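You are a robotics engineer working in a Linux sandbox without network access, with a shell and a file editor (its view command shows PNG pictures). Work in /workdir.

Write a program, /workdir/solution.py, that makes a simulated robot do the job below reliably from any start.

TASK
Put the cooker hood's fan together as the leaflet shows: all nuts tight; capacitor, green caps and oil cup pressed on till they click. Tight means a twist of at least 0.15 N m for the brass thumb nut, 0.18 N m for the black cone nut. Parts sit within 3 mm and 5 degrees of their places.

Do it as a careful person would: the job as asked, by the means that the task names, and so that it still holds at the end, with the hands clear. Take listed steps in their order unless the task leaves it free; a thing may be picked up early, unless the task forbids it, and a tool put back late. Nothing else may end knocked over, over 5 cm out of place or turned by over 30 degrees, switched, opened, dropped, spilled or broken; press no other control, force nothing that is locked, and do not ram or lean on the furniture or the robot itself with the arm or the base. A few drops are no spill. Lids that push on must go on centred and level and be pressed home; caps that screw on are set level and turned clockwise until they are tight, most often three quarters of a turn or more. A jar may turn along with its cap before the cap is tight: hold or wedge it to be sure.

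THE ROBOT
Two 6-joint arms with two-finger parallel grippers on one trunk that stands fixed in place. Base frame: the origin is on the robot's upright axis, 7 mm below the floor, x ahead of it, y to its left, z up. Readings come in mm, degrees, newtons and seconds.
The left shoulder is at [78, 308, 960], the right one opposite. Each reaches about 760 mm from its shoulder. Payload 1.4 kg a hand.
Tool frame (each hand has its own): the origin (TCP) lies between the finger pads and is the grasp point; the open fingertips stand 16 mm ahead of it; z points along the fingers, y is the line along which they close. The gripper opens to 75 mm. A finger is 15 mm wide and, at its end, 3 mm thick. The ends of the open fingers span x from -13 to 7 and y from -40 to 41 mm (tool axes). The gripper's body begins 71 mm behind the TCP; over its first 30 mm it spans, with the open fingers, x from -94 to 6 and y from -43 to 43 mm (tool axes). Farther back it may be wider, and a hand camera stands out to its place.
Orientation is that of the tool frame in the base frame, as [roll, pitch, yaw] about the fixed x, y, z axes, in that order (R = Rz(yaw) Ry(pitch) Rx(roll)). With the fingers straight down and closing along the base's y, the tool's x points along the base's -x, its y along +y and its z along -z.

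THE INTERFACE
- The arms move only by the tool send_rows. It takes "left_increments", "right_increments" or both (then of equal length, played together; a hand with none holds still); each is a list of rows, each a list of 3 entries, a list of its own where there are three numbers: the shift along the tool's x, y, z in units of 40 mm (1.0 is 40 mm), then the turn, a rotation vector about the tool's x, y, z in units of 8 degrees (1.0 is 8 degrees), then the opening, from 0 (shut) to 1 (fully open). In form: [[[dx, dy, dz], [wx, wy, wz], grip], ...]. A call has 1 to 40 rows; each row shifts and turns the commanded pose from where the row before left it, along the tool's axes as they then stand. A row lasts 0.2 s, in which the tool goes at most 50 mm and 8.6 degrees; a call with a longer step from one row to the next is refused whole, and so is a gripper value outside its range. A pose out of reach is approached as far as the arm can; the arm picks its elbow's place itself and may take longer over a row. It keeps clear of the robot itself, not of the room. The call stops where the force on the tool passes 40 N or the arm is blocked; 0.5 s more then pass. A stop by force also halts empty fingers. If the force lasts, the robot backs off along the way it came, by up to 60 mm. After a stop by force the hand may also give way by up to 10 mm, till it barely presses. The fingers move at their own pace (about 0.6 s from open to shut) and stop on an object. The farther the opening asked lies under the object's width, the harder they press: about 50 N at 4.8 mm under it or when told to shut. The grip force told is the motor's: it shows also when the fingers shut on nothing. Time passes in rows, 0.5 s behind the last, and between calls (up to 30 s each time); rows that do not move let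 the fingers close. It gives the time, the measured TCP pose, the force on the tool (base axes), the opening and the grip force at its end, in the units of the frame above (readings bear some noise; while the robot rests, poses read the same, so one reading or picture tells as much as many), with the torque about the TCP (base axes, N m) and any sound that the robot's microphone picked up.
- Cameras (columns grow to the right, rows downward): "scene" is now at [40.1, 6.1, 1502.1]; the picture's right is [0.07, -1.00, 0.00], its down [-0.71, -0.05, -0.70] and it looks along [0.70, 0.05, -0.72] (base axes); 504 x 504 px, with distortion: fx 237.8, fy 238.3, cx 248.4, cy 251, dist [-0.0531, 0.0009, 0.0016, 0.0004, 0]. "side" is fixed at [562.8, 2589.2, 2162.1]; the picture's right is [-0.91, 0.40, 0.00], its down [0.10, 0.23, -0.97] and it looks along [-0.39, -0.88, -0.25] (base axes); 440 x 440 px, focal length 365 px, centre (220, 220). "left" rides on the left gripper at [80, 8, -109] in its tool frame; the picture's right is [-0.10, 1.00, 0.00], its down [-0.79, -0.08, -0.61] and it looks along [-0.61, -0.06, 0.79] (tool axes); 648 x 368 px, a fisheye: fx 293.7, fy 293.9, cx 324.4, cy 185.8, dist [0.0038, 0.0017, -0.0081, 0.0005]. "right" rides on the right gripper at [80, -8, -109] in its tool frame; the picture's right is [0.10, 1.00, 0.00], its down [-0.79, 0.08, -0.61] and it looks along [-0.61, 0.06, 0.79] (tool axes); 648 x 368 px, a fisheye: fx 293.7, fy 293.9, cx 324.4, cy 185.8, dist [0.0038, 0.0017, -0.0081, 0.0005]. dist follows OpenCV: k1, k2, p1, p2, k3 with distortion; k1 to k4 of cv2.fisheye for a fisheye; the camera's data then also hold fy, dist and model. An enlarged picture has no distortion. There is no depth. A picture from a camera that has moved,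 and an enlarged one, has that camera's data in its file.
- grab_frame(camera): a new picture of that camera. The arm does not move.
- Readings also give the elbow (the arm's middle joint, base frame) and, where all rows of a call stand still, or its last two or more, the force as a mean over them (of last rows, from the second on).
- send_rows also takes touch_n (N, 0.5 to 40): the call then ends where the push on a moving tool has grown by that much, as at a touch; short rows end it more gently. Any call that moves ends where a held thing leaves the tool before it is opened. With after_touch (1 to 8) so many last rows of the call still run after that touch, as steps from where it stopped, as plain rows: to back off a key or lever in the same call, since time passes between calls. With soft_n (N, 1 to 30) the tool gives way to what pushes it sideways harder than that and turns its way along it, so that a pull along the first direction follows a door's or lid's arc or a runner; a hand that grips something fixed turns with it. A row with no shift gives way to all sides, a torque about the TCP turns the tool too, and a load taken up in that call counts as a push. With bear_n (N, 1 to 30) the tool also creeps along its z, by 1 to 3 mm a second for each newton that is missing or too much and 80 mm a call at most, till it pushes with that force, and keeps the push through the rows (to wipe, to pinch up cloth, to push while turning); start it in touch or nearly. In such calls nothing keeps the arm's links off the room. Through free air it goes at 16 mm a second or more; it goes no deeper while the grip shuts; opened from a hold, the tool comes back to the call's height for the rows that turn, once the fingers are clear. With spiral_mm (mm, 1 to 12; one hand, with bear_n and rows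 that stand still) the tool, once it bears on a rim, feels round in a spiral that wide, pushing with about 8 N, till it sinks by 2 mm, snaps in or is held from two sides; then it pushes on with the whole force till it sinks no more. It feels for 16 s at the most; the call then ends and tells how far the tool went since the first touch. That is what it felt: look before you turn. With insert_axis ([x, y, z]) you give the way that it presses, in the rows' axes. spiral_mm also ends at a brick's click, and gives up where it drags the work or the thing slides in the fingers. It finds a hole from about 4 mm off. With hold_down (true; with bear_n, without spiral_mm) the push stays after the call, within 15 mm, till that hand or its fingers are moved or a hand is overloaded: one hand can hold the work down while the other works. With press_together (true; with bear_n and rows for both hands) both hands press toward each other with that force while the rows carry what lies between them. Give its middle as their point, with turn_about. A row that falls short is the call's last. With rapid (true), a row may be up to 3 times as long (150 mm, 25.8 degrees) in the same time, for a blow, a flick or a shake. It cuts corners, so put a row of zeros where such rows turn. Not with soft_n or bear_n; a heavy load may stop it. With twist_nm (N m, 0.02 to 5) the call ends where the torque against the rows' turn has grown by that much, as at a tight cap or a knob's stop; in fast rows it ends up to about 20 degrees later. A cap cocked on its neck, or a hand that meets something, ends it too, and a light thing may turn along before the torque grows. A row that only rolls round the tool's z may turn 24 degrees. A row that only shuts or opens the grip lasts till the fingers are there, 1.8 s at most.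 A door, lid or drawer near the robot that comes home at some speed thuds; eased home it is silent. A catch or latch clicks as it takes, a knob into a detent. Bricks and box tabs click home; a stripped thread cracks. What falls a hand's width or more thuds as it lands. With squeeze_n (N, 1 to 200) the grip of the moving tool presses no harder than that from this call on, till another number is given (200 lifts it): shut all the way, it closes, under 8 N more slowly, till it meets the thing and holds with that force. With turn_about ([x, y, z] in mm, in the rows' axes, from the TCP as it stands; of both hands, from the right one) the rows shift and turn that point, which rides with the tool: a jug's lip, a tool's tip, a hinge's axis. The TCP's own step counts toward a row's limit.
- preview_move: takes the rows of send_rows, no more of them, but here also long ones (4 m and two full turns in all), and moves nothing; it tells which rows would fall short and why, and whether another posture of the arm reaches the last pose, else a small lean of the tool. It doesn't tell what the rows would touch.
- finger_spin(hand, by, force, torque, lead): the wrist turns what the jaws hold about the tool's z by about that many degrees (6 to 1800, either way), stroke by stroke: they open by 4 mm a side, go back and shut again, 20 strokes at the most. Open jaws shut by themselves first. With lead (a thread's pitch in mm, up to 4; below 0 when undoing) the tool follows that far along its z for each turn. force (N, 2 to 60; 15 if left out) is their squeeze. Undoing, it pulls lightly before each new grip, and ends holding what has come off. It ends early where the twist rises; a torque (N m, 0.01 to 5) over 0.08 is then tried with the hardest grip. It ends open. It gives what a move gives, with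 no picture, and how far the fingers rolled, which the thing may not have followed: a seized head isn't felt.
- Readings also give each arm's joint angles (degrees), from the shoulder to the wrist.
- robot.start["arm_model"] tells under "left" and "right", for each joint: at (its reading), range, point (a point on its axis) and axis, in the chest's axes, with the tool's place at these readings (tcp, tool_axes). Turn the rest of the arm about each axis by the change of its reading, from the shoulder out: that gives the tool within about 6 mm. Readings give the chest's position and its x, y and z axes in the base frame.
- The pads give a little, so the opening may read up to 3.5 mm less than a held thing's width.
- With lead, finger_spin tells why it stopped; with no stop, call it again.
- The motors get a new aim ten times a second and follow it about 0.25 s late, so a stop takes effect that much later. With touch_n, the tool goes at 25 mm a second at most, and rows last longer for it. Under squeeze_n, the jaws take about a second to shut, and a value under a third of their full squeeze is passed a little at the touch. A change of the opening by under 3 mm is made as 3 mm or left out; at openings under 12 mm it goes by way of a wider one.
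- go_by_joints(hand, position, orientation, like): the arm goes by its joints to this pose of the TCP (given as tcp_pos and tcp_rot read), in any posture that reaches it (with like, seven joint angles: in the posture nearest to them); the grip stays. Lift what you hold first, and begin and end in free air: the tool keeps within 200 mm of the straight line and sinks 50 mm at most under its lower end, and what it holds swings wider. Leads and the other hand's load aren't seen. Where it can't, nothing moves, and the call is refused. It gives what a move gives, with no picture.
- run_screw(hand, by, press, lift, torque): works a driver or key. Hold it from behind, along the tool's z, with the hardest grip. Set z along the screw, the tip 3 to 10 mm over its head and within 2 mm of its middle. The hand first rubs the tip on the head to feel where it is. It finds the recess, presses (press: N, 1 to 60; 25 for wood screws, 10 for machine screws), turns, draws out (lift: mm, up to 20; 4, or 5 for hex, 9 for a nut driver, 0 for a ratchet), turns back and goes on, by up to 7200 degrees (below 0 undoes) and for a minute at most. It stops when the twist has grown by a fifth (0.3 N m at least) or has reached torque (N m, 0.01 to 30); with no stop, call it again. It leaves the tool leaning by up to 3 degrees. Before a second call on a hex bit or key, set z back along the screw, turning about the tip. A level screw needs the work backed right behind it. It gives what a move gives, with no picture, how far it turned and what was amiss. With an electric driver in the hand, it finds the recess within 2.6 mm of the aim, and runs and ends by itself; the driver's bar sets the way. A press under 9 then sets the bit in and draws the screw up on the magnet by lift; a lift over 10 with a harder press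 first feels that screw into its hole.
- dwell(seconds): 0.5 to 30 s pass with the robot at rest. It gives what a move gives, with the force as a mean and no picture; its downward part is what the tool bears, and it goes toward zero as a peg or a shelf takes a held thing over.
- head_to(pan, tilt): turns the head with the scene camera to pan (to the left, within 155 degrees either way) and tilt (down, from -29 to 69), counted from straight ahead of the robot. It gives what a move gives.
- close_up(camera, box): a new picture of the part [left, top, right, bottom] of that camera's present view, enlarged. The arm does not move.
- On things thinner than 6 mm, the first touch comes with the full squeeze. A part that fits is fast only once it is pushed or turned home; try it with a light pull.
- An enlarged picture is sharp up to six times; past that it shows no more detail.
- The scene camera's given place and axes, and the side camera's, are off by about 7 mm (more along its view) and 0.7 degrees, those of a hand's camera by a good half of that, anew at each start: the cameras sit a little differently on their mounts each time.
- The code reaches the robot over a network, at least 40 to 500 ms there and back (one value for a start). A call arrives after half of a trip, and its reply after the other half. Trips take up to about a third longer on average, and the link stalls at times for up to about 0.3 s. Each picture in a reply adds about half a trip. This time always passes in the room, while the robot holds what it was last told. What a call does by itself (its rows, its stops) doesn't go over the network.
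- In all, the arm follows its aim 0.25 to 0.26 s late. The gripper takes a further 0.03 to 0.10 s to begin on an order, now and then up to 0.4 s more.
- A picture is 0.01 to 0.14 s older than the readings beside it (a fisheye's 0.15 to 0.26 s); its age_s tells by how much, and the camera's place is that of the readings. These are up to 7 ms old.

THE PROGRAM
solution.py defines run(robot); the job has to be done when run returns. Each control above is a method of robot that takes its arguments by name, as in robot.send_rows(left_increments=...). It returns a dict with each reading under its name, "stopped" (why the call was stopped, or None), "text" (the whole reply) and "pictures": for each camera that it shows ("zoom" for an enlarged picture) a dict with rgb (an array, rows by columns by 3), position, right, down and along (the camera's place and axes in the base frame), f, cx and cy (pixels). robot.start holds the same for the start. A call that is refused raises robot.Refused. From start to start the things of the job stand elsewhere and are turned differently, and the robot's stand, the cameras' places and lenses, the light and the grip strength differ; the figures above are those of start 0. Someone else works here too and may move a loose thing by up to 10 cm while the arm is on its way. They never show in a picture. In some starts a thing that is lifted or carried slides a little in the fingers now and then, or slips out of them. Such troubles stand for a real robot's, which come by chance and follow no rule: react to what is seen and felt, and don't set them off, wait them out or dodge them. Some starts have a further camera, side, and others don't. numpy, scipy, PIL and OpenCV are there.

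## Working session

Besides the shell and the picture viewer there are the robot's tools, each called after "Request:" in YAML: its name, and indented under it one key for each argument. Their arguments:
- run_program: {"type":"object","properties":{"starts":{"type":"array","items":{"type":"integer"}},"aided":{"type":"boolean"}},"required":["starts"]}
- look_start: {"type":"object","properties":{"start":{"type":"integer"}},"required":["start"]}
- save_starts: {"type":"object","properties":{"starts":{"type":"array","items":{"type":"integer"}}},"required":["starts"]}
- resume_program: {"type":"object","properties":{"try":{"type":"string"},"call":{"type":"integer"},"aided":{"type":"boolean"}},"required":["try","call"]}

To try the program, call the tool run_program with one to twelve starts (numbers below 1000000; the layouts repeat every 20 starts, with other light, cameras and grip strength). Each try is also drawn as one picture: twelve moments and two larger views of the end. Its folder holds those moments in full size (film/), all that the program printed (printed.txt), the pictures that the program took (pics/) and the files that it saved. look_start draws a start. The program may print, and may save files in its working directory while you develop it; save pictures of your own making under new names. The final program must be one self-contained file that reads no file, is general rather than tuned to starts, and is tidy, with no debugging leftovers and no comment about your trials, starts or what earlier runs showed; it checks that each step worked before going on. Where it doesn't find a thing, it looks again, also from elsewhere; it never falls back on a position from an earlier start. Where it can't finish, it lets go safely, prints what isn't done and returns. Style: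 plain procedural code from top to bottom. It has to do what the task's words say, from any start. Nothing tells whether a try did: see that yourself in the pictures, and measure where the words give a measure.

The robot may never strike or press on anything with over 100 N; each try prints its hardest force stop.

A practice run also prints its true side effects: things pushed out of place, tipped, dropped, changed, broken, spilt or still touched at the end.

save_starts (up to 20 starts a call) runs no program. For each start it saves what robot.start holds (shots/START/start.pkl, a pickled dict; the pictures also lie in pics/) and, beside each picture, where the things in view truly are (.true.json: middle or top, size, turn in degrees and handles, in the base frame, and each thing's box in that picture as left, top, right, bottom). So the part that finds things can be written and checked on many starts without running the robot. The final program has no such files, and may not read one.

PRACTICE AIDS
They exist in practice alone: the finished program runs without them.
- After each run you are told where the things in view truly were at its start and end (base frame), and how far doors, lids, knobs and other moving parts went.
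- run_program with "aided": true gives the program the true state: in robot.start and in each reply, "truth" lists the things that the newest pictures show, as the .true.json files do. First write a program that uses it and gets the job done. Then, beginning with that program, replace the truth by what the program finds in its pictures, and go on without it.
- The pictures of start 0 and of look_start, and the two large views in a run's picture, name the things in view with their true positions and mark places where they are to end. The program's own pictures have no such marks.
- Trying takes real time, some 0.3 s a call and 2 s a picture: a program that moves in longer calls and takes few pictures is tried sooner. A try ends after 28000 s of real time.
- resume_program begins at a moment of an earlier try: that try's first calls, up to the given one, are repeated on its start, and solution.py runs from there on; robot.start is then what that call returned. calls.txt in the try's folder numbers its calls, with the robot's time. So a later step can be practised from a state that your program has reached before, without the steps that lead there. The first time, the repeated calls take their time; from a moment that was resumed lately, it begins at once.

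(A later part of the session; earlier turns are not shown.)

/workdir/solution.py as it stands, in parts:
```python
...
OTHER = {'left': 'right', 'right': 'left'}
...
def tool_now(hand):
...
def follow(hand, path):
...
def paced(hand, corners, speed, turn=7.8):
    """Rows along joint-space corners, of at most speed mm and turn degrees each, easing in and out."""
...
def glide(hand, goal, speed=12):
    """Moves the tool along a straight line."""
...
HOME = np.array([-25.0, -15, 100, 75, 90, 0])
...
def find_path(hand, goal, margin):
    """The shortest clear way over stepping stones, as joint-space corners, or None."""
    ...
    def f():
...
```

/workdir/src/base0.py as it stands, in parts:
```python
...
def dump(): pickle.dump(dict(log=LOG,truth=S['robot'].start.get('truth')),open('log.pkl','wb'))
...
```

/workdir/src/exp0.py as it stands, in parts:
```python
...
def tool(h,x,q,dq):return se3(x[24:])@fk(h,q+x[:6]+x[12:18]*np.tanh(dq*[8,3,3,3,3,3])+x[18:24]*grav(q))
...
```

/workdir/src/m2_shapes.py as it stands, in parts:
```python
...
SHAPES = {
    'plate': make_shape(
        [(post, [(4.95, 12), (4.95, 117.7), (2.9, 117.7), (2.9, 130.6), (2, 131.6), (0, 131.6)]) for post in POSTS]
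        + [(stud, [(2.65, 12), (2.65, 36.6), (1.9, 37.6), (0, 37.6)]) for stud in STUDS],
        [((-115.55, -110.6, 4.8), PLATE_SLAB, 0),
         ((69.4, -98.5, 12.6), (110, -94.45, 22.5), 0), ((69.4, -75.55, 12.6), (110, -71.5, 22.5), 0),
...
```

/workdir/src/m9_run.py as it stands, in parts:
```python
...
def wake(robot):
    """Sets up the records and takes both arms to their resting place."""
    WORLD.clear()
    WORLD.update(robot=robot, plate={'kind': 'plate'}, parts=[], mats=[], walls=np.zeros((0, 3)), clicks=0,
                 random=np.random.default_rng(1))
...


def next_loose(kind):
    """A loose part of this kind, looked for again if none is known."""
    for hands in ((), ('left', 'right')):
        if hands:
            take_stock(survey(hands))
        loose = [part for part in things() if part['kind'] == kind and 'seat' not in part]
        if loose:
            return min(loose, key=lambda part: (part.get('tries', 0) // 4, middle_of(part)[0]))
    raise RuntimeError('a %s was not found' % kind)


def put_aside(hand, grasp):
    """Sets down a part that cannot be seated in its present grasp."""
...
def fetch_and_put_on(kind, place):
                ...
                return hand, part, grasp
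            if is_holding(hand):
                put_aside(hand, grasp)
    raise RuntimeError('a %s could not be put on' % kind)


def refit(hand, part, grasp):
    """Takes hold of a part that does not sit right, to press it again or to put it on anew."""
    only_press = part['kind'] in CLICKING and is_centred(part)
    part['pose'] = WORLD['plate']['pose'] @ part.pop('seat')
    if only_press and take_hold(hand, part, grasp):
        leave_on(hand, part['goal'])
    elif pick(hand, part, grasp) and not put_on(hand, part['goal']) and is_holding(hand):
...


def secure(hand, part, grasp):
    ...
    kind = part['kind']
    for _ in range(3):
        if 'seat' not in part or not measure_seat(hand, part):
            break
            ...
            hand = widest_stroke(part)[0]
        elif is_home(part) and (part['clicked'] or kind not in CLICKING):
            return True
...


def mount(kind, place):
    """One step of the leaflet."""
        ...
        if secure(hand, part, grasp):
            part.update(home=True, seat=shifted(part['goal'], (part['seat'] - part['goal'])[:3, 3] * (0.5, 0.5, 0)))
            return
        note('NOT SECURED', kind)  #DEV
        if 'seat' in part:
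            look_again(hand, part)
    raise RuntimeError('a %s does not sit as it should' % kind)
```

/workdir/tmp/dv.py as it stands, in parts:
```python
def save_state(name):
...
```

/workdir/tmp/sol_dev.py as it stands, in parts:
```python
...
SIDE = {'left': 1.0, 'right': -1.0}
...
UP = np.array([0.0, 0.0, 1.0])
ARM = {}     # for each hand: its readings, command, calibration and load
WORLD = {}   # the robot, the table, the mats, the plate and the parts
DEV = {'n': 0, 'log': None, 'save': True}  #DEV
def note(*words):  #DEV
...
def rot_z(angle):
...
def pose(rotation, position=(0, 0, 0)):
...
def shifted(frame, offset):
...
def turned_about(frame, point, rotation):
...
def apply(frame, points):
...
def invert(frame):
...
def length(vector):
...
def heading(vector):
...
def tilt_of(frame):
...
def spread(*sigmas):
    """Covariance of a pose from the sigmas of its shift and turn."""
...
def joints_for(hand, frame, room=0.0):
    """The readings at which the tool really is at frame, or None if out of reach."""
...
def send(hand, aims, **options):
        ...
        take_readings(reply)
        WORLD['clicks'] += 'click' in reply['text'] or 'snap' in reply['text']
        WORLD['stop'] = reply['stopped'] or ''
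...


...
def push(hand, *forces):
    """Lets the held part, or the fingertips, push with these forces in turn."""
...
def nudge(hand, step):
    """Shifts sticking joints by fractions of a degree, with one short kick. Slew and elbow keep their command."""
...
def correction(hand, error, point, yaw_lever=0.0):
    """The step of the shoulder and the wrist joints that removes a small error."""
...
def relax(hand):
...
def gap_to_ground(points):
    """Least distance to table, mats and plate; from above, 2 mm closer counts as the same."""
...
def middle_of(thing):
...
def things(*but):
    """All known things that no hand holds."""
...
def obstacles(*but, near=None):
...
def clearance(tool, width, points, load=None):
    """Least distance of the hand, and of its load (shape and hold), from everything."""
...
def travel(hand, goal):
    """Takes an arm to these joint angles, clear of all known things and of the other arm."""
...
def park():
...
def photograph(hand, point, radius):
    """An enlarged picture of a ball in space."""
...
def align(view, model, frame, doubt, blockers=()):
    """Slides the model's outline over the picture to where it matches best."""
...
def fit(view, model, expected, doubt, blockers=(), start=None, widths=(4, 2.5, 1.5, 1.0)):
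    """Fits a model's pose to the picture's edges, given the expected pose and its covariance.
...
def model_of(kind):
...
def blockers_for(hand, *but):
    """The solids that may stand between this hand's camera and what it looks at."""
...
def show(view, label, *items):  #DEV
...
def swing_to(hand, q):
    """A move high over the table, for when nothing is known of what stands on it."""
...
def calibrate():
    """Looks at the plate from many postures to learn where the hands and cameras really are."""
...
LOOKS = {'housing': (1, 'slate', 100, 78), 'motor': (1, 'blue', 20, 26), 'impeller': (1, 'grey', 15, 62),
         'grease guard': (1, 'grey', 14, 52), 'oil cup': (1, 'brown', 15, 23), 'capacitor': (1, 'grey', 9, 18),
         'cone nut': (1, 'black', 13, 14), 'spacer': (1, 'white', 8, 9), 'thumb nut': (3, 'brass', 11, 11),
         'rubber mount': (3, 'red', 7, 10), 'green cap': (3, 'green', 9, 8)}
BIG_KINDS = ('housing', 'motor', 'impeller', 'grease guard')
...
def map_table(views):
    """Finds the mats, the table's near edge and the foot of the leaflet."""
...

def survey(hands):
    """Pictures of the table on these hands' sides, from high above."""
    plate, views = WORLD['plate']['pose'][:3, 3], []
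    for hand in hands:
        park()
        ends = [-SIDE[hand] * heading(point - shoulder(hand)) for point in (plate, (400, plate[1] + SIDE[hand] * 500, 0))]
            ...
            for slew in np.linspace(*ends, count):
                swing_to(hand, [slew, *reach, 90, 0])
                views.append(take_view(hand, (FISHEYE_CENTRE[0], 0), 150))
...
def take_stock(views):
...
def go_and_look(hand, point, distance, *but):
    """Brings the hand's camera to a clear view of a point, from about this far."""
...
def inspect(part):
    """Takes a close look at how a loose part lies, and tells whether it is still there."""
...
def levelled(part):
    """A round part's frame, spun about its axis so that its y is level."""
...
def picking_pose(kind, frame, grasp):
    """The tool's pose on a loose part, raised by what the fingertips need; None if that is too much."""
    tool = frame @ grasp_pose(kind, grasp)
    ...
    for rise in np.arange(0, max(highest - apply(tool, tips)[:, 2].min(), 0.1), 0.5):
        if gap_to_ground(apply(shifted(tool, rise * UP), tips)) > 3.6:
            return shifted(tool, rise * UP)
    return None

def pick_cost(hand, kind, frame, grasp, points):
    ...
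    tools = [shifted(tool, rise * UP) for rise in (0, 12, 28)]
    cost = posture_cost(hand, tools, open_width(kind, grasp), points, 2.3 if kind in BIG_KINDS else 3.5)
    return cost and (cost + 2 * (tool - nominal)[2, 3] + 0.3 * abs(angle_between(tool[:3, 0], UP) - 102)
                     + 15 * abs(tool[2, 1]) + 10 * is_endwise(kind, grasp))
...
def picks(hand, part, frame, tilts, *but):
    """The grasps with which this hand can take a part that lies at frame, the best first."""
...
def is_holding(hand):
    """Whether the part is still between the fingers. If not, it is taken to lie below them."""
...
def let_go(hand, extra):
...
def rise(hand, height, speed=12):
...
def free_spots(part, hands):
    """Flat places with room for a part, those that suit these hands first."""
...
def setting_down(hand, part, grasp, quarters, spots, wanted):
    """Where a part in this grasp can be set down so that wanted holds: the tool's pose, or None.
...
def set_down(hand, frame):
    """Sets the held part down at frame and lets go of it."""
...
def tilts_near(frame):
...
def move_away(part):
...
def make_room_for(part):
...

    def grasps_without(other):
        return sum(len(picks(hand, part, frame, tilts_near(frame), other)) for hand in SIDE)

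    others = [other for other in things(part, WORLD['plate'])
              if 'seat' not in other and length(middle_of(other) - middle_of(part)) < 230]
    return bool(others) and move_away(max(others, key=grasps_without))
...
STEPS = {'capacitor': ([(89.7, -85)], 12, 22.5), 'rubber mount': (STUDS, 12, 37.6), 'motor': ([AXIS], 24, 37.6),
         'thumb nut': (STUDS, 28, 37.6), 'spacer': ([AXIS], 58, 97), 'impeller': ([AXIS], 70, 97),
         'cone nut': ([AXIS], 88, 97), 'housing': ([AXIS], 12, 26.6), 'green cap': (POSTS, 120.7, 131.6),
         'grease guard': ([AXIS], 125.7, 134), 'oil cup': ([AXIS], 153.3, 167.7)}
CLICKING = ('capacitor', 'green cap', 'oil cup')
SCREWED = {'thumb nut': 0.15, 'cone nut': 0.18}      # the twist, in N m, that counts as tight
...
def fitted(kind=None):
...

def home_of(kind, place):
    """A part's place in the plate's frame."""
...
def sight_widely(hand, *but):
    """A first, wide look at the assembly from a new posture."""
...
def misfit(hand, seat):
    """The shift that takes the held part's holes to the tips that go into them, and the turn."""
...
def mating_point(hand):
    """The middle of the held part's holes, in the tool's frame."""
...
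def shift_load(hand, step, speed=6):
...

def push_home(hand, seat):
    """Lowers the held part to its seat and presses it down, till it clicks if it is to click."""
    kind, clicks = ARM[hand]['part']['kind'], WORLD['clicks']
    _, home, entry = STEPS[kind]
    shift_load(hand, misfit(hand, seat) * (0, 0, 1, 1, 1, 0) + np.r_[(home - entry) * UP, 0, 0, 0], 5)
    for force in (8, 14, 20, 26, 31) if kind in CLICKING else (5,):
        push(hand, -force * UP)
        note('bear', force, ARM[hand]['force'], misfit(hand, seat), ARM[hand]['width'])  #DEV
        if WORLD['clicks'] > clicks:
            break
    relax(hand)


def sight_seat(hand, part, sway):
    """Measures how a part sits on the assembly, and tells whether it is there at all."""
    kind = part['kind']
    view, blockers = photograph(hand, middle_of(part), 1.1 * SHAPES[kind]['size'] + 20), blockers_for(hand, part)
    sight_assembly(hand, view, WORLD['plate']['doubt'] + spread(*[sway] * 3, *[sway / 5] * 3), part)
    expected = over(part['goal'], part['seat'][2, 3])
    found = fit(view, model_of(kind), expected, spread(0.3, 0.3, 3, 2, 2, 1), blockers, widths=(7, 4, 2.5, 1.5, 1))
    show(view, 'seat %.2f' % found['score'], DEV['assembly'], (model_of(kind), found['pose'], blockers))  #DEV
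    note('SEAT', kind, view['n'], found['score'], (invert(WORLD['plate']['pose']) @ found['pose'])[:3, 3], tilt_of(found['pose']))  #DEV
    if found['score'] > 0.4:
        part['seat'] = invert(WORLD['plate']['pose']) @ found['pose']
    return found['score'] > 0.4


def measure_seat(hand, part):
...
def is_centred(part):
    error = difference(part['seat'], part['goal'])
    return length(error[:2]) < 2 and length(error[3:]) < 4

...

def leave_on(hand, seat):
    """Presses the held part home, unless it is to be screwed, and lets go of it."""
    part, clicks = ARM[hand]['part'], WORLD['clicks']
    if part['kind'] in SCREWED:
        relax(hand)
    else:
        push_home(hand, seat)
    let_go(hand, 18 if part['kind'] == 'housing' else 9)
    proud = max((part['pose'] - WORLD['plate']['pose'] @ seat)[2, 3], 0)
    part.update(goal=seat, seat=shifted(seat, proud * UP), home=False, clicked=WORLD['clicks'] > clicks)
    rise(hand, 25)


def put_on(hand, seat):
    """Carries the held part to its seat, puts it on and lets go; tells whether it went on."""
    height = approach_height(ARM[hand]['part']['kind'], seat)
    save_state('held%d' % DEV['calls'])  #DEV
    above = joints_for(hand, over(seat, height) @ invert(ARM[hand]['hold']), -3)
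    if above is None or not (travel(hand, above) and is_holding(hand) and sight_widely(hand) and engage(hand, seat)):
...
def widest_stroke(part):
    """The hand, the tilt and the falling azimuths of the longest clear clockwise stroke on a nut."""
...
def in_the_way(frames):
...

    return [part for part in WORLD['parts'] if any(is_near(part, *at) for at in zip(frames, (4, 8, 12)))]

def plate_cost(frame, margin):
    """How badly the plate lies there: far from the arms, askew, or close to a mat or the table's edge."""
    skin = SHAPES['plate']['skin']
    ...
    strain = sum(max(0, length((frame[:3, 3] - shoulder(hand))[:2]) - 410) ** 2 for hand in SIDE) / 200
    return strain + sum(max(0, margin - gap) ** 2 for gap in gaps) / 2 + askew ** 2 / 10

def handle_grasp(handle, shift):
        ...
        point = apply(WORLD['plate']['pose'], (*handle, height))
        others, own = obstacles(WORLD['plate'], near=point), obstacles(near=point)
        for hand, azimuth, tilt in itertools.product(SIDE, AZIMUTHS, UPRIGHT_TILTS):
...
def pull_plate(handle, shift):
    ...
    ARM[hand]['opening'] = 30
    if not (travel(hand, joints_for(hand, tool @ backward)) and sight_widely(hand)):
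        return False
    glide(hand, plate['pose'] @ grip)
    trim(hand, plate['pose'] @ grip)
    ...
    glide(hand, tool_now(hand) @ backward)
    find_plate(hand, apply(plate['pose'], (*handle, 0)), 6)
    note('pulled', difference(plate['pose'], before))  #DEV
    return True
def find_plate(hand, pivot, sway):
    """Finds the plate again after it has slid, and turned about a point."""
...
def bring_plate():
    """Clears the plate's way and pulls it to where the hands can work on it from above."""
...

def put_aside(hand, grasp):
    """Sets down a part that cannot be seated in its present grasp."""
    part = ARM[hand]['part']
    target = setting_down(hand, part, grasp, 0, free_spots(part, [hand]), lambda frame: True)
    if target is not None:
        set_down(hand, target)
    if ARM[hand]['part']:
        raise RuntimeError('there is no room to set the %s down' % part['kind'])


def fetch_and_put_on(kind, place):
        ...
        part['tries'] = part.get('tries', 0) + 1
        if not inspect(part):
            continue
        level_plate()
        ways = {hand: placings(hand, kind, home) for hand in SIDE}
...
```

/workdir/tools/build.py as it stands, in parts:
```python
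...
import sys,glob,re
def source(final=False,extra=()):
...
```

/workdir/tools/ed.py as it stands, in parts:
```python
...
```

```bash
cd /workdir/tools && cat > /tmp/e.py <<'E'
from ed import *
sub('m3_arm',"WORLD['clicks'] += 'click' in reply['text'] or 'snap' in reply['text']","WORLD['clicked'] |= 'click' in reply['text'] or 'snap' in reply['text']")
sub('m9_run',"clicks=0,","clicked=False,")
func('m8b_seat','push_home','''def push_home(hand, seat):
    """Lowers the held part to its seat and presses it down, till it clicks if it is to click."""
    kind = ARM[hand]['part']['kind']
    _, home, entry = STEPS[kind]
    shift_load(hand, misfit(hand, seat) * (0, 0, 1, 1, 1, 0) + np.r_[(home - entry) * UP, 0, 0, 0], 5)
    for force in (8, 14, 20, 26, 31) if kind in CLICKING else (5,):
        push(hand, -force * UP)
        note('bear', force, ARM[hand]['force'], misfit(hand, seat), ARM[hand]['width'])  #DEV
        if WORLD['clicked']:
            break
    relax(hand)


def centre_guard(hand):
    """Slides the guard, by the cup that has clicked onto it, to the plate's axis; returns the cup's seat there."""
    fitted('grease guard')[0].update(seat=pose(np.eye(3), STEPS['grease guard'][1] * UP), home=False)
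    seat = pose(np.eye(3), STEPS['oil cup'][1] * UP)
    for _ in range(3):
        sight_widely(hand)
        error = misfit(hand, seat) * (1, 1, 0, 0, 0, 0)
        note('CENTRE', error)  #DEV
        if length(error) < 1.5:
            break
        nudge(hand, correction(hand, error, mating_point(hand)))
    relax(hand)
    return seat
''')
sub('m8b_seat',"""    found = fit(view, model_of(kind), expected, spread(0.3, 0.3, 3, 2, 2, 1), blockers""","""    play = 0.03 * min(SHAPES[kind]['girth'], 30)
    found = fit(view, model_of(kind), expected, spread(play, play, 3, 2, 2, 1), blockers""")
sub('m8b_seat',"return length(error[:2]) < 2 and","return length(error[:2]) < 2.4 and")
func('m8b_seat','leave_on','''def leave_on(hand, seat):
    """Presses the held part home, unless it is to be screwed, and lets go of it."""
    part = ARM[hand]['part']
    if part['kind'] in SCREWED:
        relax(hand)
    else:
        push_home(hand, seat)
    if part['kind'] == 'oil cup' and WORLD['clicked']:
        seat = centre_guard(hand)
    let_go(hand, 18 if part['kind'] == 'housing' else 9)
    proud = max((part['pose'] - WORLD['plate']['pose'] @ seat)[2, 3], 0)
    part.update(goal=seat, seat=shifted(seat, proud * UP), home=False)
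    rise(hand, 25)
''')
sub('m8b_seat',"""    save_state('held%d' % DEV['calls'])  #DEV
""","""    WORLD['clicked'] = False
    save_state('held%d' % DEV['calls'])  #DEV
""")
# plate
sub('m8d_plate',"return [part for part in WORLD['parts'] if any(","return [part for part in loose() if any(")
sub('m8d_plate',"obstacles(WORLD['plate'], near=point)","obstacles(WORLD['plate'], *fitted(), near=point)")
sub('m8d_plate',"""    if not (travel(hand, joints_for(hand, tool @ backward)) and sight_widely(hand)):
        return False
""","""    if not travel(hand, joints_for(hand, tool @ backward)):
        return False
    if not sight_widely(hand):
        return search_for_plate(hand)
""")
sub('m8d_plate',"""    find_plate(hand, apply(plate['pose'], (*handle, 0)), 6)
""","""    pivot = apply(plate['pose'], (*handle, 0))
    if not find_plate(hand, [turned_about(plate['pose'], pivot, rot_z(yaw)) for yaw in range(-30, 31, 2)], 6):
        search_for_plate(hand)
""")
func('m8d_plate','find_plate','''def find_plate(hand, guesses, sway):
    """Looks for the plate within some sway mm of each of these poses."""
    plate = WORLD['plate']
    view = photograph(hand, middle_of(plate), 200 + 4 * sway)
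    model = model_of('plate') + [(SHAPES[part['kind']], part['seat']) for part in fitted()]
    blockers, doubt = blockers_for(hand, plate, *fitted()), spread(sway, sway, 1, 0.3, 0.3, 3)
    guesses = sorted([align(view, model, guess, doubt, blockers) for guess in guesses], key=lambda guess: -guess[1])
    fits = [fit(view, model, guess, doubt, blockers, widths=(8, 5, 3.5, 2.5, 1.5, 1)) for guess, _ in guesses[:6]]
    found = max(fits, key=lambda other: other['score'])
    show(view, 'plate %.2f' % found['score'], (model, found['pose'], blockers))  #DEV
    note('find plate', view['n'], found['score'])  #DEV
    if found['score'] > 0.45:
        plate['pose'] = found['pose']
    return found['score'] > 0.45


def search_for_plate(hand):
    """Looks at the plate from afar, and round its place if it is not there; tells whether it has been moved."""
    plate = WORLD['plate']
    for _ in range(4):
        go_and_look(hand, middle_of(plate), 330, plate, *fitted())
        if sight_widely(hand):
            return False
        frame, steps = plate['pose'], range(-100, 101, 40)
        if find_plate(hand, [frame @ pose(rot_z(yaw), (x, y, 0))
                             for x, y, yaw in itertools.product(steps, steps, range(-30, 31, 5))], 15):
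            return True
    raise RuntimeError('the back plate was lost')
''')
sub('m8b_seat','''def home_of(''','''def loose(kind=None):
    return [part for part in things(WORLD['plate']) if 'seat' not in part and kind in (None, part['kind'])]


def home_of(''')
sub('m8_handle',"""    others = [other for other in things(part, WORLD['plate'])
              if 'seat' not in other and length(middle_of(other) - middle_of(part)) < 230]""","""    others = [other for other in loose() if 0 < length(middle_of(other) - middle_of(part)) < 230]""")
sub('m7_find','''def survey(hands):
    """Pictures of the table on these hands' sides, from high above."""''','''def survey(roll):
    """Pictures of the table from high above, with the wrists rolled sideways by this much."""''')
sub('m7_find',"""    for hand in hands:
        park()""","""    for hand in ('right', 'left'):
        park()""")
sub('m7_find',"swing_to(hand, [slew, *reach, 90, 0])","swing_to(hand, [slew + 0.8 * roll, *reach, 90 + roll, 0])")
func('m9_run','next_loose','''def next_loose(kind):
    """A loose part of this kind; if none is known, it is looked for from other sides."""
    for roll in (15, -15, 0):
        if not loose(kind):
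            take_stock(survey(roll))
    if not loose(kind):
        raise RuntimeError('a %s was not found' % kind)
    return min(loose(kind), key=lambda part: (part.get('tries', 0) // 4, middle_of(part)[0]))
''')
sub('m9_run',"""            if is_holding(hand):
                put_aside(hand, grasp)
    raise""","""            if is_holding(hand):
                put_aside(hand, grasp)
            if search_for_plate(hand):
                bring_plate()
    raise""")
sub('m9_run',"only_press = part['kind'] in CLICKING and is_centred(part)","only_press = part['kind'] in CLICKING and (WORLD['clicked'] or is_centred(part))")
sub('m9_run',"""    for _ in range(3):
        if 'seat' not in part""","""    for attempt in range(3):
        if 'seat' not in part""")
sub('m9_run',"(part['clicked'] or kind not in CLICKING)","(WORLD['clicked'] or kind not in CLICKING or attempt == 2)")
sub('m9_run',"* (0.5, 0.5, 0)))","* (0.8, 0.8, 0)))")
sub('m9_run',"""        if 'seat' in part:
            look_again""","""        search_for_plate(hand)
        if 'seat' in part:
            look_again""")
open('/workdir/src/m9_run.py','a').write('''

def get_ready():
    calibrate()
    views = survey(0)
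    map_table(views)
    take_stock(views)
    for kind, (count, *_) in LOOKS.items():
        if len(loose(kind)) < count:
            take_stock(survey(15))
            break
    save_state('stock')  #DEV
    bring_plate()
    save_state('plate')  #DEV


def run(robot):
    to_do = [(kind, place) for kind, (places, _, _) in STEPS.items() for place in places]
    wake(robot)
    try:
        get_ready()
        while to_do:
            note('==== STEP', 17 - len(to_do), to_do[0][0])  #DEV
            mount(*to_do[0])
            save_state(str(17 - len(to_do)))  #DEV
            to_do.pop(0)
        print('The fan is put together.')
    except (RuntimeError, robot.Refused) as trouble:
        note(traceback.format_exc())  #DEV
        print('Stopped, as %s. Not done: %s.' % (trouble, ', '.join(kind for kind, _ in to_do)))
    for hand in SIDE:
        if ARM[hand]['part']:
            set_down(hand, ARM[hand]['part']['pose'])
    if 'table' in WORLD:
        park()
''')
E
PYTHONPATH=. python3 /tmp/e.py; cat u10.py; grep -n "clicks" ../src/m*.py
```

```text
"""dry run of the planner, no robot"""
from dev import *
import dev
def fake_pick(hand,part,grasp):
    tool=picking_pose(part['kind'],part['pose'],grasp);ARM[hand]['opening']=ARM[hand]['width']=open_width(part['kind'],grasp)
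    ok=travel(hand,joints_for(hand,shifted(tool,28*UP)));ARM[hand].update(part=part,hold=invert(tool)@part['pose']);OUT.append('%s%s%s%s'%(hand[0],grasp[1],'e'*is_endwise(part['kind'],grasp),'' if ok else '!'));return True
def fake_set(hand,frame):
    ok=travel(hand,joints_for(hand,shifted(frame@invert(ARM[hand]['hold']),22*UP),-3));p=ARM[hand]['part'];ARM[hand]['part']=None
    t=round(tilt_of(frame)/90);R=(swing(frame[:3,2],UP*(1-t)) if t!=1 else swing(frame[:3,2],frame[:3,2]*(1,1,0)))@frame[:3,:3];c=SHAPES[p['kind']]['centre'];m=apply(frame,c)
    m[2]=levels_near(m,1)[0]+resting_height(p['kind'],R);p['pose']=pose(R,m-R@c);OUT.append('v%d%s'%(tilt_of(frame),'' if ok else '!'))
def fake_put(hand,seat):
    p=ARM[hand]['part'];q=joints_for(hand,over(seat,approach_height(p['kind'],seat))@invert(ARM[hand]['hold']),-3);ok=q is not None and travel(hand,q);ARM[hand]['part']=None;p['seat']=seat;p['home']=True;OUT.append(';' if ok else '!;');return True
def fake_follow(hand,path):ARM[hand]['q']=path[-1];return True
def fake_pull(handle,shift):
    g=handle_grasp(handle,shift)
    if g is None:OUT.append('nopull');return False
    f=plate_track(handle,shift)[-1];OUT.append('PULL %s h%d t%d %s %.0f'%(g[0][0],apply(g[1],PAD)[2]-WORLD['table'],180-tilt_of(g[1]),shift[:2].round(),difference(f,WORLD['plate']['pose'])[5]));WORLD['plate']['pose']=f;return True
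dev.pick=fake_pick;dev.set_down=fake_set;dev.put_on=fake_put;dev.follow=fake_follow;dev.inspect=lambda p:True;dev.pull_plate=fake_pull;dev.note=lambda *a:None
for s in map(int,sys.argv[1:]):
    load_state('023_start%d'%s,'stock');OUT=[];t=time.time()
    try:
        bring_plate()
        for k,(places,_,_) in ({} if os.environ.get('PULL') else STEPS).items():
            OUT.append(k.split()[-1][:5].upper())
            for pl in places:fetch_and_put_on(k,pl)
    except RuntimeError as e:OUT.append(str(e))
    print(s,WORLD['plate']['pose'][:2,3].round(),'%.0fs'%(time.time()-t),' '.join(OUT),flush=True)
../src/m8b_seat.py:255:    """Lowers the held part to its seat and presses it down, till it clicks if it is to click."""
```

```bash
cd /workdir/tools && cat > /tmp/e.py <<'E'
from ed import *
func('m9_run','put_aside','''def put_aside(hand, grasp):
    """Sets down a part that cannot be seated in its present grasp."""
    part = ARM[hand]['part']
    for target in (setting_down(hand, part, grasp, 0, free_spots(part, [hand]), lambda frame: True), part['pose']):
        if target is not None and ARM[hand]['part']:
            set_down(hand, target)
    if ARM[hand]['part']:
        raise RuntimeError('there is no room to set the %s down' % part['kind'])
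''')
E
PYTHONPATH=. python3 /tmp/e.py; python3 - <<'E'
s=open('u10.py').read()
s=s.replace("OUT=[];t=time.time()","OUT=[];t=time.time()\n    W=WORLD;W['table']-=1.8;W['bench']=shifted(W['bench'],-1.8*UP);W['mats']=[(shifted(f,-1.8*UP),c) for f,c in W['mats']]\n    for p in [W['plate']]+W['parts']:p['pose']=shifted(p['pose'],-1.8*UP)")
s=s.replace("for pl in places:fetch_and_put_on(k,pl)","for pl in places:\n                h,p,g=fetch_and_put_on(k,pl)\n                if k in SCREWED:p['goal']=p['seat'];h,t_,a=widest_stroke(p);OUT.append('S%s%d/%d'%(h[0],t_,a[0]-a[-1]))")
open('u10.py','w').write(s)
E
ls ../runs | grep 023 | tr '\n' ' '; (timeout 570 python3 u10.py 0 1 2 3 4 5 6 7 8 9 > /tmp/d1.log 2>&1 &); timeout 570 python3 u10.py 10 11 12 13 14 15 16 17 18 19 > /tmp/d2.log 2>&1; cat /tmp/d1.log /tmp/d2.log
```

```text
023_start0 023_start1 023_start2 023_start3 023_start4 023_start5 023_start6 023_start7 023_start8 023_start9 Traceback (most recent call last):
  File "/workdir/tools/u10.py", line 20, in <module>
    load_state('023_start%d'%s,'stock');OUT=[];t=time.time()
    ~~~~~~~~~~^^^^^^^^^^^^^^^^^^^^^^^^^
  File "/workdir/tools/dev.py", line 13, in load_state
    a,w,c,*_=pickle.load(open('/workdir/runs/%s/state_%s.pkl'%(run,name),'rb'))
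                         ~~~~^^^^^^^^^^^^^^^^^^^^^^^^^^^^^^^^^^^^^^^^^^^^^^^^^
FileNotFoundError: [Errno 2] No such file or directory: '/workdir/runs/023_start10/state_stock.pkl'
```

```bash
sleep 400; cat /tmp/d1.log; cd /workdir; grep -h "body" runs/026_start3/log.txt | head -3 | cut -c1-600
```

```text
0 [467.  52.] 46s PULL r h32 t48 [-87. -34.] 6 CAPAC r138 v90 r102 v90 r-48 v12 r12 ; MOUNT l18 ; l12 v0 l12 v0 l12 v0 l12 v0 l12 ; l12 v0 l12 v0 l12 v0 l12 v0 l12 v0 l12 v0 l12 v0 l12 v0 l12 v0 l12 v0 l12 v0 l12 v0 a rubber mount could not be put on
1 [441.  36.] 28s PULL r h32 t48 [-104.  -23.] 2 CAPAC r132 v90 r60 v0 r12 ; MOUNT l12 ; l12 ; l24 ; MOTOR r12 ; NUT l18 ; Sl15/96 l12 ; Sl21/128 l12 ; Sr21/152 SPACE r18 ; IMPEL r24 ; NUT r-138 v103 r-48 v12 r18 ; Sl15/216 HOUSI l24 ; CAP l30 ; l12 ; l24 ; GUARD r54 ; CUP r24 ;
2 [454. 142.] 24s PULL r h32 t48 [-89. -19.] 3 CAPAC r108e v90 r-48 v12 r12 ; MOUNT l12 ; l12 ; l30 ; MOTOR l18 ; NUT l12 ; Sl15/104 l12 ; Sl21/104 l36 ; Sr21/120 SPACE r36 ; IMPEL r36 ; NUT l30 ; Sl15/208 HOUSI l24 v0 l36 ; CAP l18 ; l12 ; l30 ; GUARD r42 ; CUP r42 ;
3 [409.  -8.] 32s PULL l h32 t48 [-105.    8.] -3 CAPAC r102 v90 r60 v0 l0 ; MOUNT l102e v90 l-48 v12 l18 ; l6 ; l12 ; MOTOR r12 ; NUT l18 ; Sr15/104 l12 ; Sl21/128 l12 ; Sr21/160 SPACE r12 ; IMPEL r18 ; NUT r12 ; Sl15/216 HOUSI l24 ; CAP r30 ; l12 ; l24 ; GUARD r54 ; CUP r12 ;
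4 [414. 188.] 28s l-138 v103 PULL r h32 t48 [-84. -35.] 4 CAPAC r96 v90 r60 v0 r12 ; MOUNT l-18 v0 l12 ; l12 ; l12 ; MOTOR l12 ; NUT l12 ; Sl15/104 l12 ; Sl21/96 l12 ; Sr27/112 SPACE r42 ; IMPEL l42 ; NUT l30 ; Sl15/216 HOUSI l18 ; CAP l12 ; l-48 v12 l12 ; l12 ; GUARD r54 v0 l18 ; CUP r18 v0 l12 ;
5 [360.  59.] 35s PULL r h24 t24 [-73. -20.] 1 CAPAC r78e v90 r60 v0 l48 ; MOUNT l18 ; l12 ; l12 ; MOTOR r12 ; NUT l12 ; Sr15/24 l12 ; Sr21/208 l12 ; Sl21/208 SPACE r12 ; IMPEL r18 ; NUT r-30 v0 r12 ; Sr15/216 HOUSI l12 v0 l12 ; CAP l12 ; l12 ; l114 v90 l54 v0 l12 ; GUARD r48 ; CUP r12 ;
6 [402.  77.] 30s PULL l h32 t48 [-114.  -38.] 2 CAPAC r60 v0 r12 ; MOUNT l12 ; l12 ; l12 ; MOTOR r12 ; NUT l12 ; Sl15/104 l12 ; Sl21/88 l12 ; Sr21/152 SPACE r18 ; IMPEL r36 ; NUT r18 ; Sl15/216 HOUSI l24 ; CAP l-24 v0 l18 ; l12 ; l18 ; GUARD r54 v0 r24 ; CUP r36 ;
7 [463. -70.] 30s PULL l h32 t48 [-106.   -7.] 5 CAPAC r102 v90 r-48 v12 r12 ; MOUNT l114 v90 r18 ; l30 ; r-48 v12 r12 ; MOTOR r12 ; NUT l36 ; Sr15/104 l12 ; Sl21/120 l24 ; Sr21/152 SPACE r-12 ; IMPEL r24 ; NUT r12 ; Sr15/208 HOUSI l36 ; CAP r30 ; l24 ; l42 v0 l12 ; GUARD r30 ; CUP r12 ;
8 [442. 149.] 24s PULL r h32 t48 [-91. -19.] -2 CAPAC r114e v90 r-48 v12 l42 ; MOUNT l12 ; l12 ; l30 ; MOTOR l12 ; NUT l12 ; Sl15/96 l12 ; Sl21/112 l6 ; Sl21/192 SPACE r36 ; IMPEL r36 ; NUT r36 ; Sl15/208 HOUSI l36 v0 l30 ; CAP l12 ; l18 ; l42 ; GUARD r42 ; CUP r42 ;
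9 [446.  93.] 26s PULL r h32 t48 [-87. -34.] 6 CAPAC r102 v90 r-48 v12 r12 ; MOUNT l12 ; l12 ; l24 ; MOTOR r24 ; NUT l12 ; Sl15/104 l12 ; Sl21/112 l18 ; Sr21/152 SPACE r30 ; IMPEL r36 ; NUT r24 ; Sl15/208 HOUSI l18 ; CAP l24 ; l12 ; l12 ; GUARD r36 ; CUP r30 ;
 200  108 REPLY left ["left hand out of reach, approached as far as the arm can: row 5 (row 5: the arm would meet the robot's body; short by 5.0 mm and 0.0 degrees)"]
 204  111 REPLY left ["left hand out of reach, approached as far as the arm can: row 1 (row 1: the arm would meet the robot's body; short by 13.0 mm and 1.0 degrees)"]
 224  125 REPLY left ["left hand out of reach, approached as far as the arm can: row 1 (row 1: the arm would meet the robot's body; short by 17.0 mm and 1.0 degrees)"]
```

```bash
cd /workdir/tools && cat > /tmp/e.py <<'E'
from ed import *
sub('m8d_plate',"""    return strain + sum(""","""    strain += max(0, 405 - frame[0, 3]) ** 2 / 15
    return strain + sum(""")
sub('m8d_plate',"far from the arms, askew,","too far or too near, askew,")
E
PYTHONPATH=. python3 /tmp/e.py; sed 's/;dev.note=lambda \*a:None//' u10.py > /tmp/u10b.py; PYTHONPATH=. timeout 100 python3 /tmp/u10b.py 0 2>&1 | grep -E "PLAN|NO" | head -14 | cut -c1-200
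```

```text
(no output)
```

```bash
cd /workdir/tools && PYTHONPATH=. timeout 100 python3 /tmp/u10b.py 0 2>&1 | head -30 | cut -c1-200; ls /tmp/*.py
```

```text
Traceback (most recent call last):
  File "/tmp/u10b.py", line 2, in <module>
    from dev import *
  File "/workdir/tools/dev.py", line 5, in <module>
    from mont import mont
  File "/workdir/tools/mont.py", line 1, in <module>
    import sys, cv2, numpy as np
ModuleNotFoundError: No module named 'cv2'
/tmp/e.py
/tmp/u10b.py
```

```bash
cd /workdir/tools && cp /tmp/u10b.py u10b.py; timeout 100 python3 u10b.py 0 2>&1 | grep -E "PLAN|NO" | head -12 | cut -c1-200
```

```text
 197    0 PLAN capacitor None {'left': np.float64(10.082413610383687), 'right': np.float64(9.583399201231206)} 1.66
 197    0 PLAN capacitor None {'left': np.float64(10.082413610383687), 'right': np.float64(9.583399201231206)} 2.54
 197    0 PLAN capacitor None {'left': np.float64(10.082413610383687), 'right': np.float64(9.583399201231206)} 3.07
 197    0 PLAN capacitor (np.float64(11.393984057925035), 'right', (0, 12, 0), 180) {'left': np.float64(10.082413610383687), 'right': np.float64(9.583399201231206)} 3.63
 197    0 PLAN rubber mount (np.float64(12.69173010975951), 'left', (0, 18, 0), 60) {'left': np.float64(3.153619052797717), 'right': np.float64(12.515549251912985)} 4.15
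 197    0 PLAN rubber mount None {'left': np.float64(0.20325018296799713), 'right': np.float64(6.920071302670686)} 4.95
 197    0 NO REGRASP rubber mount {'left': 0, 'right': 0}
 197    0 PLAN rubber mount None {'left': np.float64(0.20325018296799713), 'right': np.float64(6.920071302670686)} 7.83
 197    0 NO REGRASP rubber mount {'left': 0, 'right': 0}
 197    0 PLAN rubber mount None {'left': np.float64(0.20325018296799713), 'right': np.float64(6.920071302670686)} 10.47
 197    0 NO REGRASP rubber mount {'left': 0, 'right': 0}
 197    0 PLAN rubber mount None {'left': np.float64(0.20325018296799713), 'right': np.float64(6.920071302670686)} 13.04
```

```bash
cd /workdir/tools && grep -E "PICK left rubber|inspect rubber" ../runs/026_start0/log.txt | cut -c1-120; cat > u26.py <<'E'
from dev import *
load_state('023_start0','stock')
W=WORLD;W['table']-=1.8;W['bench']=shifted(W['bench'],-1.8*UP);W['mats']=[(shifted(f,-1.8*UP),c) for f,c in W['mats']]
for p in [W['plate']]+W['parts']:p['pose']=shifted(p['pose'],-1.8*UP)
for p in loose('rubber mount'):
    print(p['pose'][:3,3]-UP*W['table'],tilt_of(p['pose']),np.abs(apply(invert(W['mats'][0][0]),p['pose'][:3,3]))-W['mats'][0][1],len(picks('left',p,levelled(p),tilts_near(p['pose']))))
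p=min(loose('rubber mount'),key=lambda p:len(picks('left',p,levelled(p),tilts_near(p['pose']))))
pts=obstacles(p,near=p['pose'][:3,3]);f=levelled(p)
for az in range(0,360,15):
    t=picking_pose('rubber mount',f,(az,12,0))
    print(az,None if t is None else (round(heading(t[:3,0])),joints_for('left',t) is not None,[round(clearance(shifted(t,UP*h),32,pts),1) for h in (0,12,28)]),end='; ')
E
python3 u26.py
```

```text
 442  248 inspect rubber mount left 86 0.94 0.28 [0.83 0.76 0.59]
 442  248 PICK left rubber mount (0, 18, 0) [316.8  520.53 749.39]
 496  286 inspect rubber mount left 98 0.93 0.14 [-0.77 -0.72  1.12]
 496  286 PICK left rubber mount (0, 6, 0) [351.82 225.21 748.52]
 538  315 inspect rubber mount left 109 0.94 0.26 [ 1.48  0.53 -0.01]
 538  315 PICK left rubber mount (315, 12, 0) [405.64 348.74 758.38]
[405.88 347.81   9.14] 0.1489031724451846 [ -54.91 -130.07   -0.86] 126
[317.65 519.72  -0.47] 0.20699076916758022 [ 13.27 -10.13  -9.53] 25
[354.77 225.93  -1.05] 0.024334179304762508 [  9.67 -14.77  -8.95] 0
0 None; 15 None; 30 None; 45 None; 60 None; 75 None; 90 None; 105 None; 120 None; 135 None; 150 None; 165 None; 180 None; 195 None; 210 None; 225 None; 240 None; 255 None; 270 None; 285 None; 300 None; 315 None; 330 None; 345 None; 
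```

```bash
cd /workdir/tools && cat > /tmp/e.py <<'E'
from ed import *
sub('m8_handle','''raised by what the fingertips need; None if that is too much."""''','''raised or shifted by what the fingertips need; None if that is too much."""''')
sub('m8_handle',"""        if gap_to_ground(apply(shifted(tool, rise * UP), tips)) > 3.6:
            return shifted(tool, rise * UP)
""","""        for aside in (0, 1, -1) if 0 < rise < 4 or rise % 2 == 1 else (0,):
            moved = shifted(tool, rise * UP + aside * min(3 * rise, 3.5) * np.cross(tool[:3, 1], UP))
            if gap_to_ground(apply(moved, tips)) > 3.6 - WORLD['slack']:
                return moved
""")
sub('m8_handle',"""        for aside in (0, 1, -1) if 0 < rise < 4 or rise % 2 == 1 else (0,):""","""        for aside in (0, 1, -1):""")
sub('m8_handle',"points, 2.3 if kind in BIG_KINDS else 3.5)","points, (2.3 if kind in BIG_KINDS else 3.5) - WORLD['slack'])")
sub('m8_handle',"2 * (tool - nominal)[2, 3] +","2 * length((tool - nominal)[:3, 3]) +")
sub('m8_handle',"""    def grasps_without(other):
        return sum(len(picks(hand, part, frame, tilts_near(frame), other)) for hand in SIDE)
""","""    def grasps_without(*others):
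        return sum(len(picks(hand, part, frame, tilts_near(frame), *others)) for hand in SIDE)

    def distance(other):
        return length(middle_of(other) - middle_of(part)) - SHAPES[other['kind']]['girth']
""")
sub('m8_handle',"""    others = [other for other in loose() if 0 < length(middle_of(other) - middle_of(part)) < 230]
    return bool(others) and move_away(max(others, key=grasps_without))""","""    others = sorted([other for other in loose() if other is not part and distance(other) < 170], key=distance)
    if grasps_without(*others) > grasps_without():
        move_away(max(others, key=grasps_without))""")
sub('m9_run',"clicked=False,","clicked=False, slack=0,")
sub('m9_run',"""        if not inspect(part):
            continue
        level""","""        WORLD['slack'] = 0.4 * max(0, attempt - 4)
        if not inspect(part):
            continue
        level""")
E
PYTHONPATH=.:$PYTHONPATH python3 /tmp/e.py; (timeout 300 python3 u10.py 0 3 > /tmp/d1.log 2>&1 &); timeout 300 python3 u10.py 5 6; sleep 15; cat /tmp/d1.log
```

```text
5 [404.  67.] 36s PULL r h24 t24 [-28. -13.] 1 CAPAC r78e v90 r60 v0 l48 ; MOUNT l12 ; l12 ; l12 ; MOTOR r12 ; NUT l12 ; Sr15/48 l12 ; Sr21/192 l12 ; Sl21/200 SPACE r18 ; IMPEL r18 ; NUT r-30 v0 r18 ; Sl15/216 HOUSI l12 v0 l24 ; CAP l12 ; l12 ; l114 v90 l54 v0 l18 ; GUARD r48 ; CUP r24 ;
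6 [402.  77.] 35s PULL l h32 t48 [-114.  -38.] 2 CAPAC r60 v0 r12 ; MOUNT l12 ; l12 ; l12 ; MOTOR r12 ; NUT l12 ; Sl15/104 l12 ; Sl21/88 l12 ; Sr21/152 SPACE r18 ; IMPEL r36 ; NUT r18 ; Sl15/216 HOUSI l24 ; CAP l-18 v0 l18 ; l12 ; l18 ; GUARD r54 v0 r24 ; CUP r36 ;
0 [467.  52.] 63s PULL r h32 t48 [-87. -34.] 6 CAPAC r138 v90 r102 v90 r-48 v12 r12 ; MOUNT l18 ; l12 ; l6 ; MOTOR r24 ; NUT l18 ; Sl21/80 l12 ; Sl21/120 l12 ; Sr21/152 SPACE r24 ; IMPEL r30 ; NUT r24 ; Sl9/216 HOUSI l24 ; CAP l30 ; l114 v90 l54 v0 l12 ; l30 ; GUARD r42 ; CUP r30 ;
```

```bash
cd /workdir/tools && cat > /tmp/e.py <<'E'
from ed import *
func('m4_paths','travel','''def travel(hand, goal):
    """Takes an arm to these joint angles, clear of all known things and of the other arm."""
    if goal is not HOME and np.abs(ARM[OTHER[hand]]['q'] - HOME).max() > 10:
        travel(OTHER[hand], HOME)
    for _ in range(2):
        corners = find_path(hand, goal, 22) or find_path(hand, goal, 8)
        if not corners: note('NO PATH', hand, ARM[hand]['q'], goal)  #DEV
        if not corners or follow(hand, paced(hand, corners, 40)):
            return bool(corners)
        if ARM[hand]['part'] and not is_holding(hand):
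            break
        glide(hand, shifted(tool_now(hand), (8, 0, 35)))
    return False
''')
E
PYTHONPATH=.:$PYTHONPATH python3 /tmp/e.py; cd ..; cat > tmp/dv.py <<'E'
def save_state(name):
    note('STATE',name,'cpu',time.process_time())
    pickle.dump((ARM,{k:v for k,v in WORLD.items() if k!='robot'},DEV['calls'],DEV['n']),open('state_%s.pkl'%name,'wb'))
def resume(robot,run,name):
    a,w,c,n=pickle.load(open('/workdir/runs/%s/state_%s.pkl'%(run,name),'rb'));ARM.update(a);WORLD.update(w);WORLD['robot']=robot;DEV['calls']=0;DEV['n']=n
def stages(first,last):
    todo=[(k,pl) for k,(places,_,_) in STEPS.items() for pl in places]
    for i in range(first,last+1):
        note('==== STEP',i,todo[i][0]);mount(*todo[i]);save_state(str(i))
def guarded(f):
    try:f()
    except Exception:_note(traceback.format_exc());print('FAILED',traceback.format_exc()[-150:])
_note=note
def note(*w):
    _note(*w)
    if w and w[0]=='==== STEP':DEV['step_at']=DEV['calls']
    if DEV.get('calls',0)-DEV.get('step_at',100)>DEV.get('limit',300) or DEV.get('calls',0)>1800:raise Exception('dev limit')
_run=run
def run(robot):guarded(lambda:_run(robot))
E
python3 tools/build.py tmp/dv.py
python3 -m pyflakes solution.py 2>/dev/null | head
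```

```text
2460 lines
```

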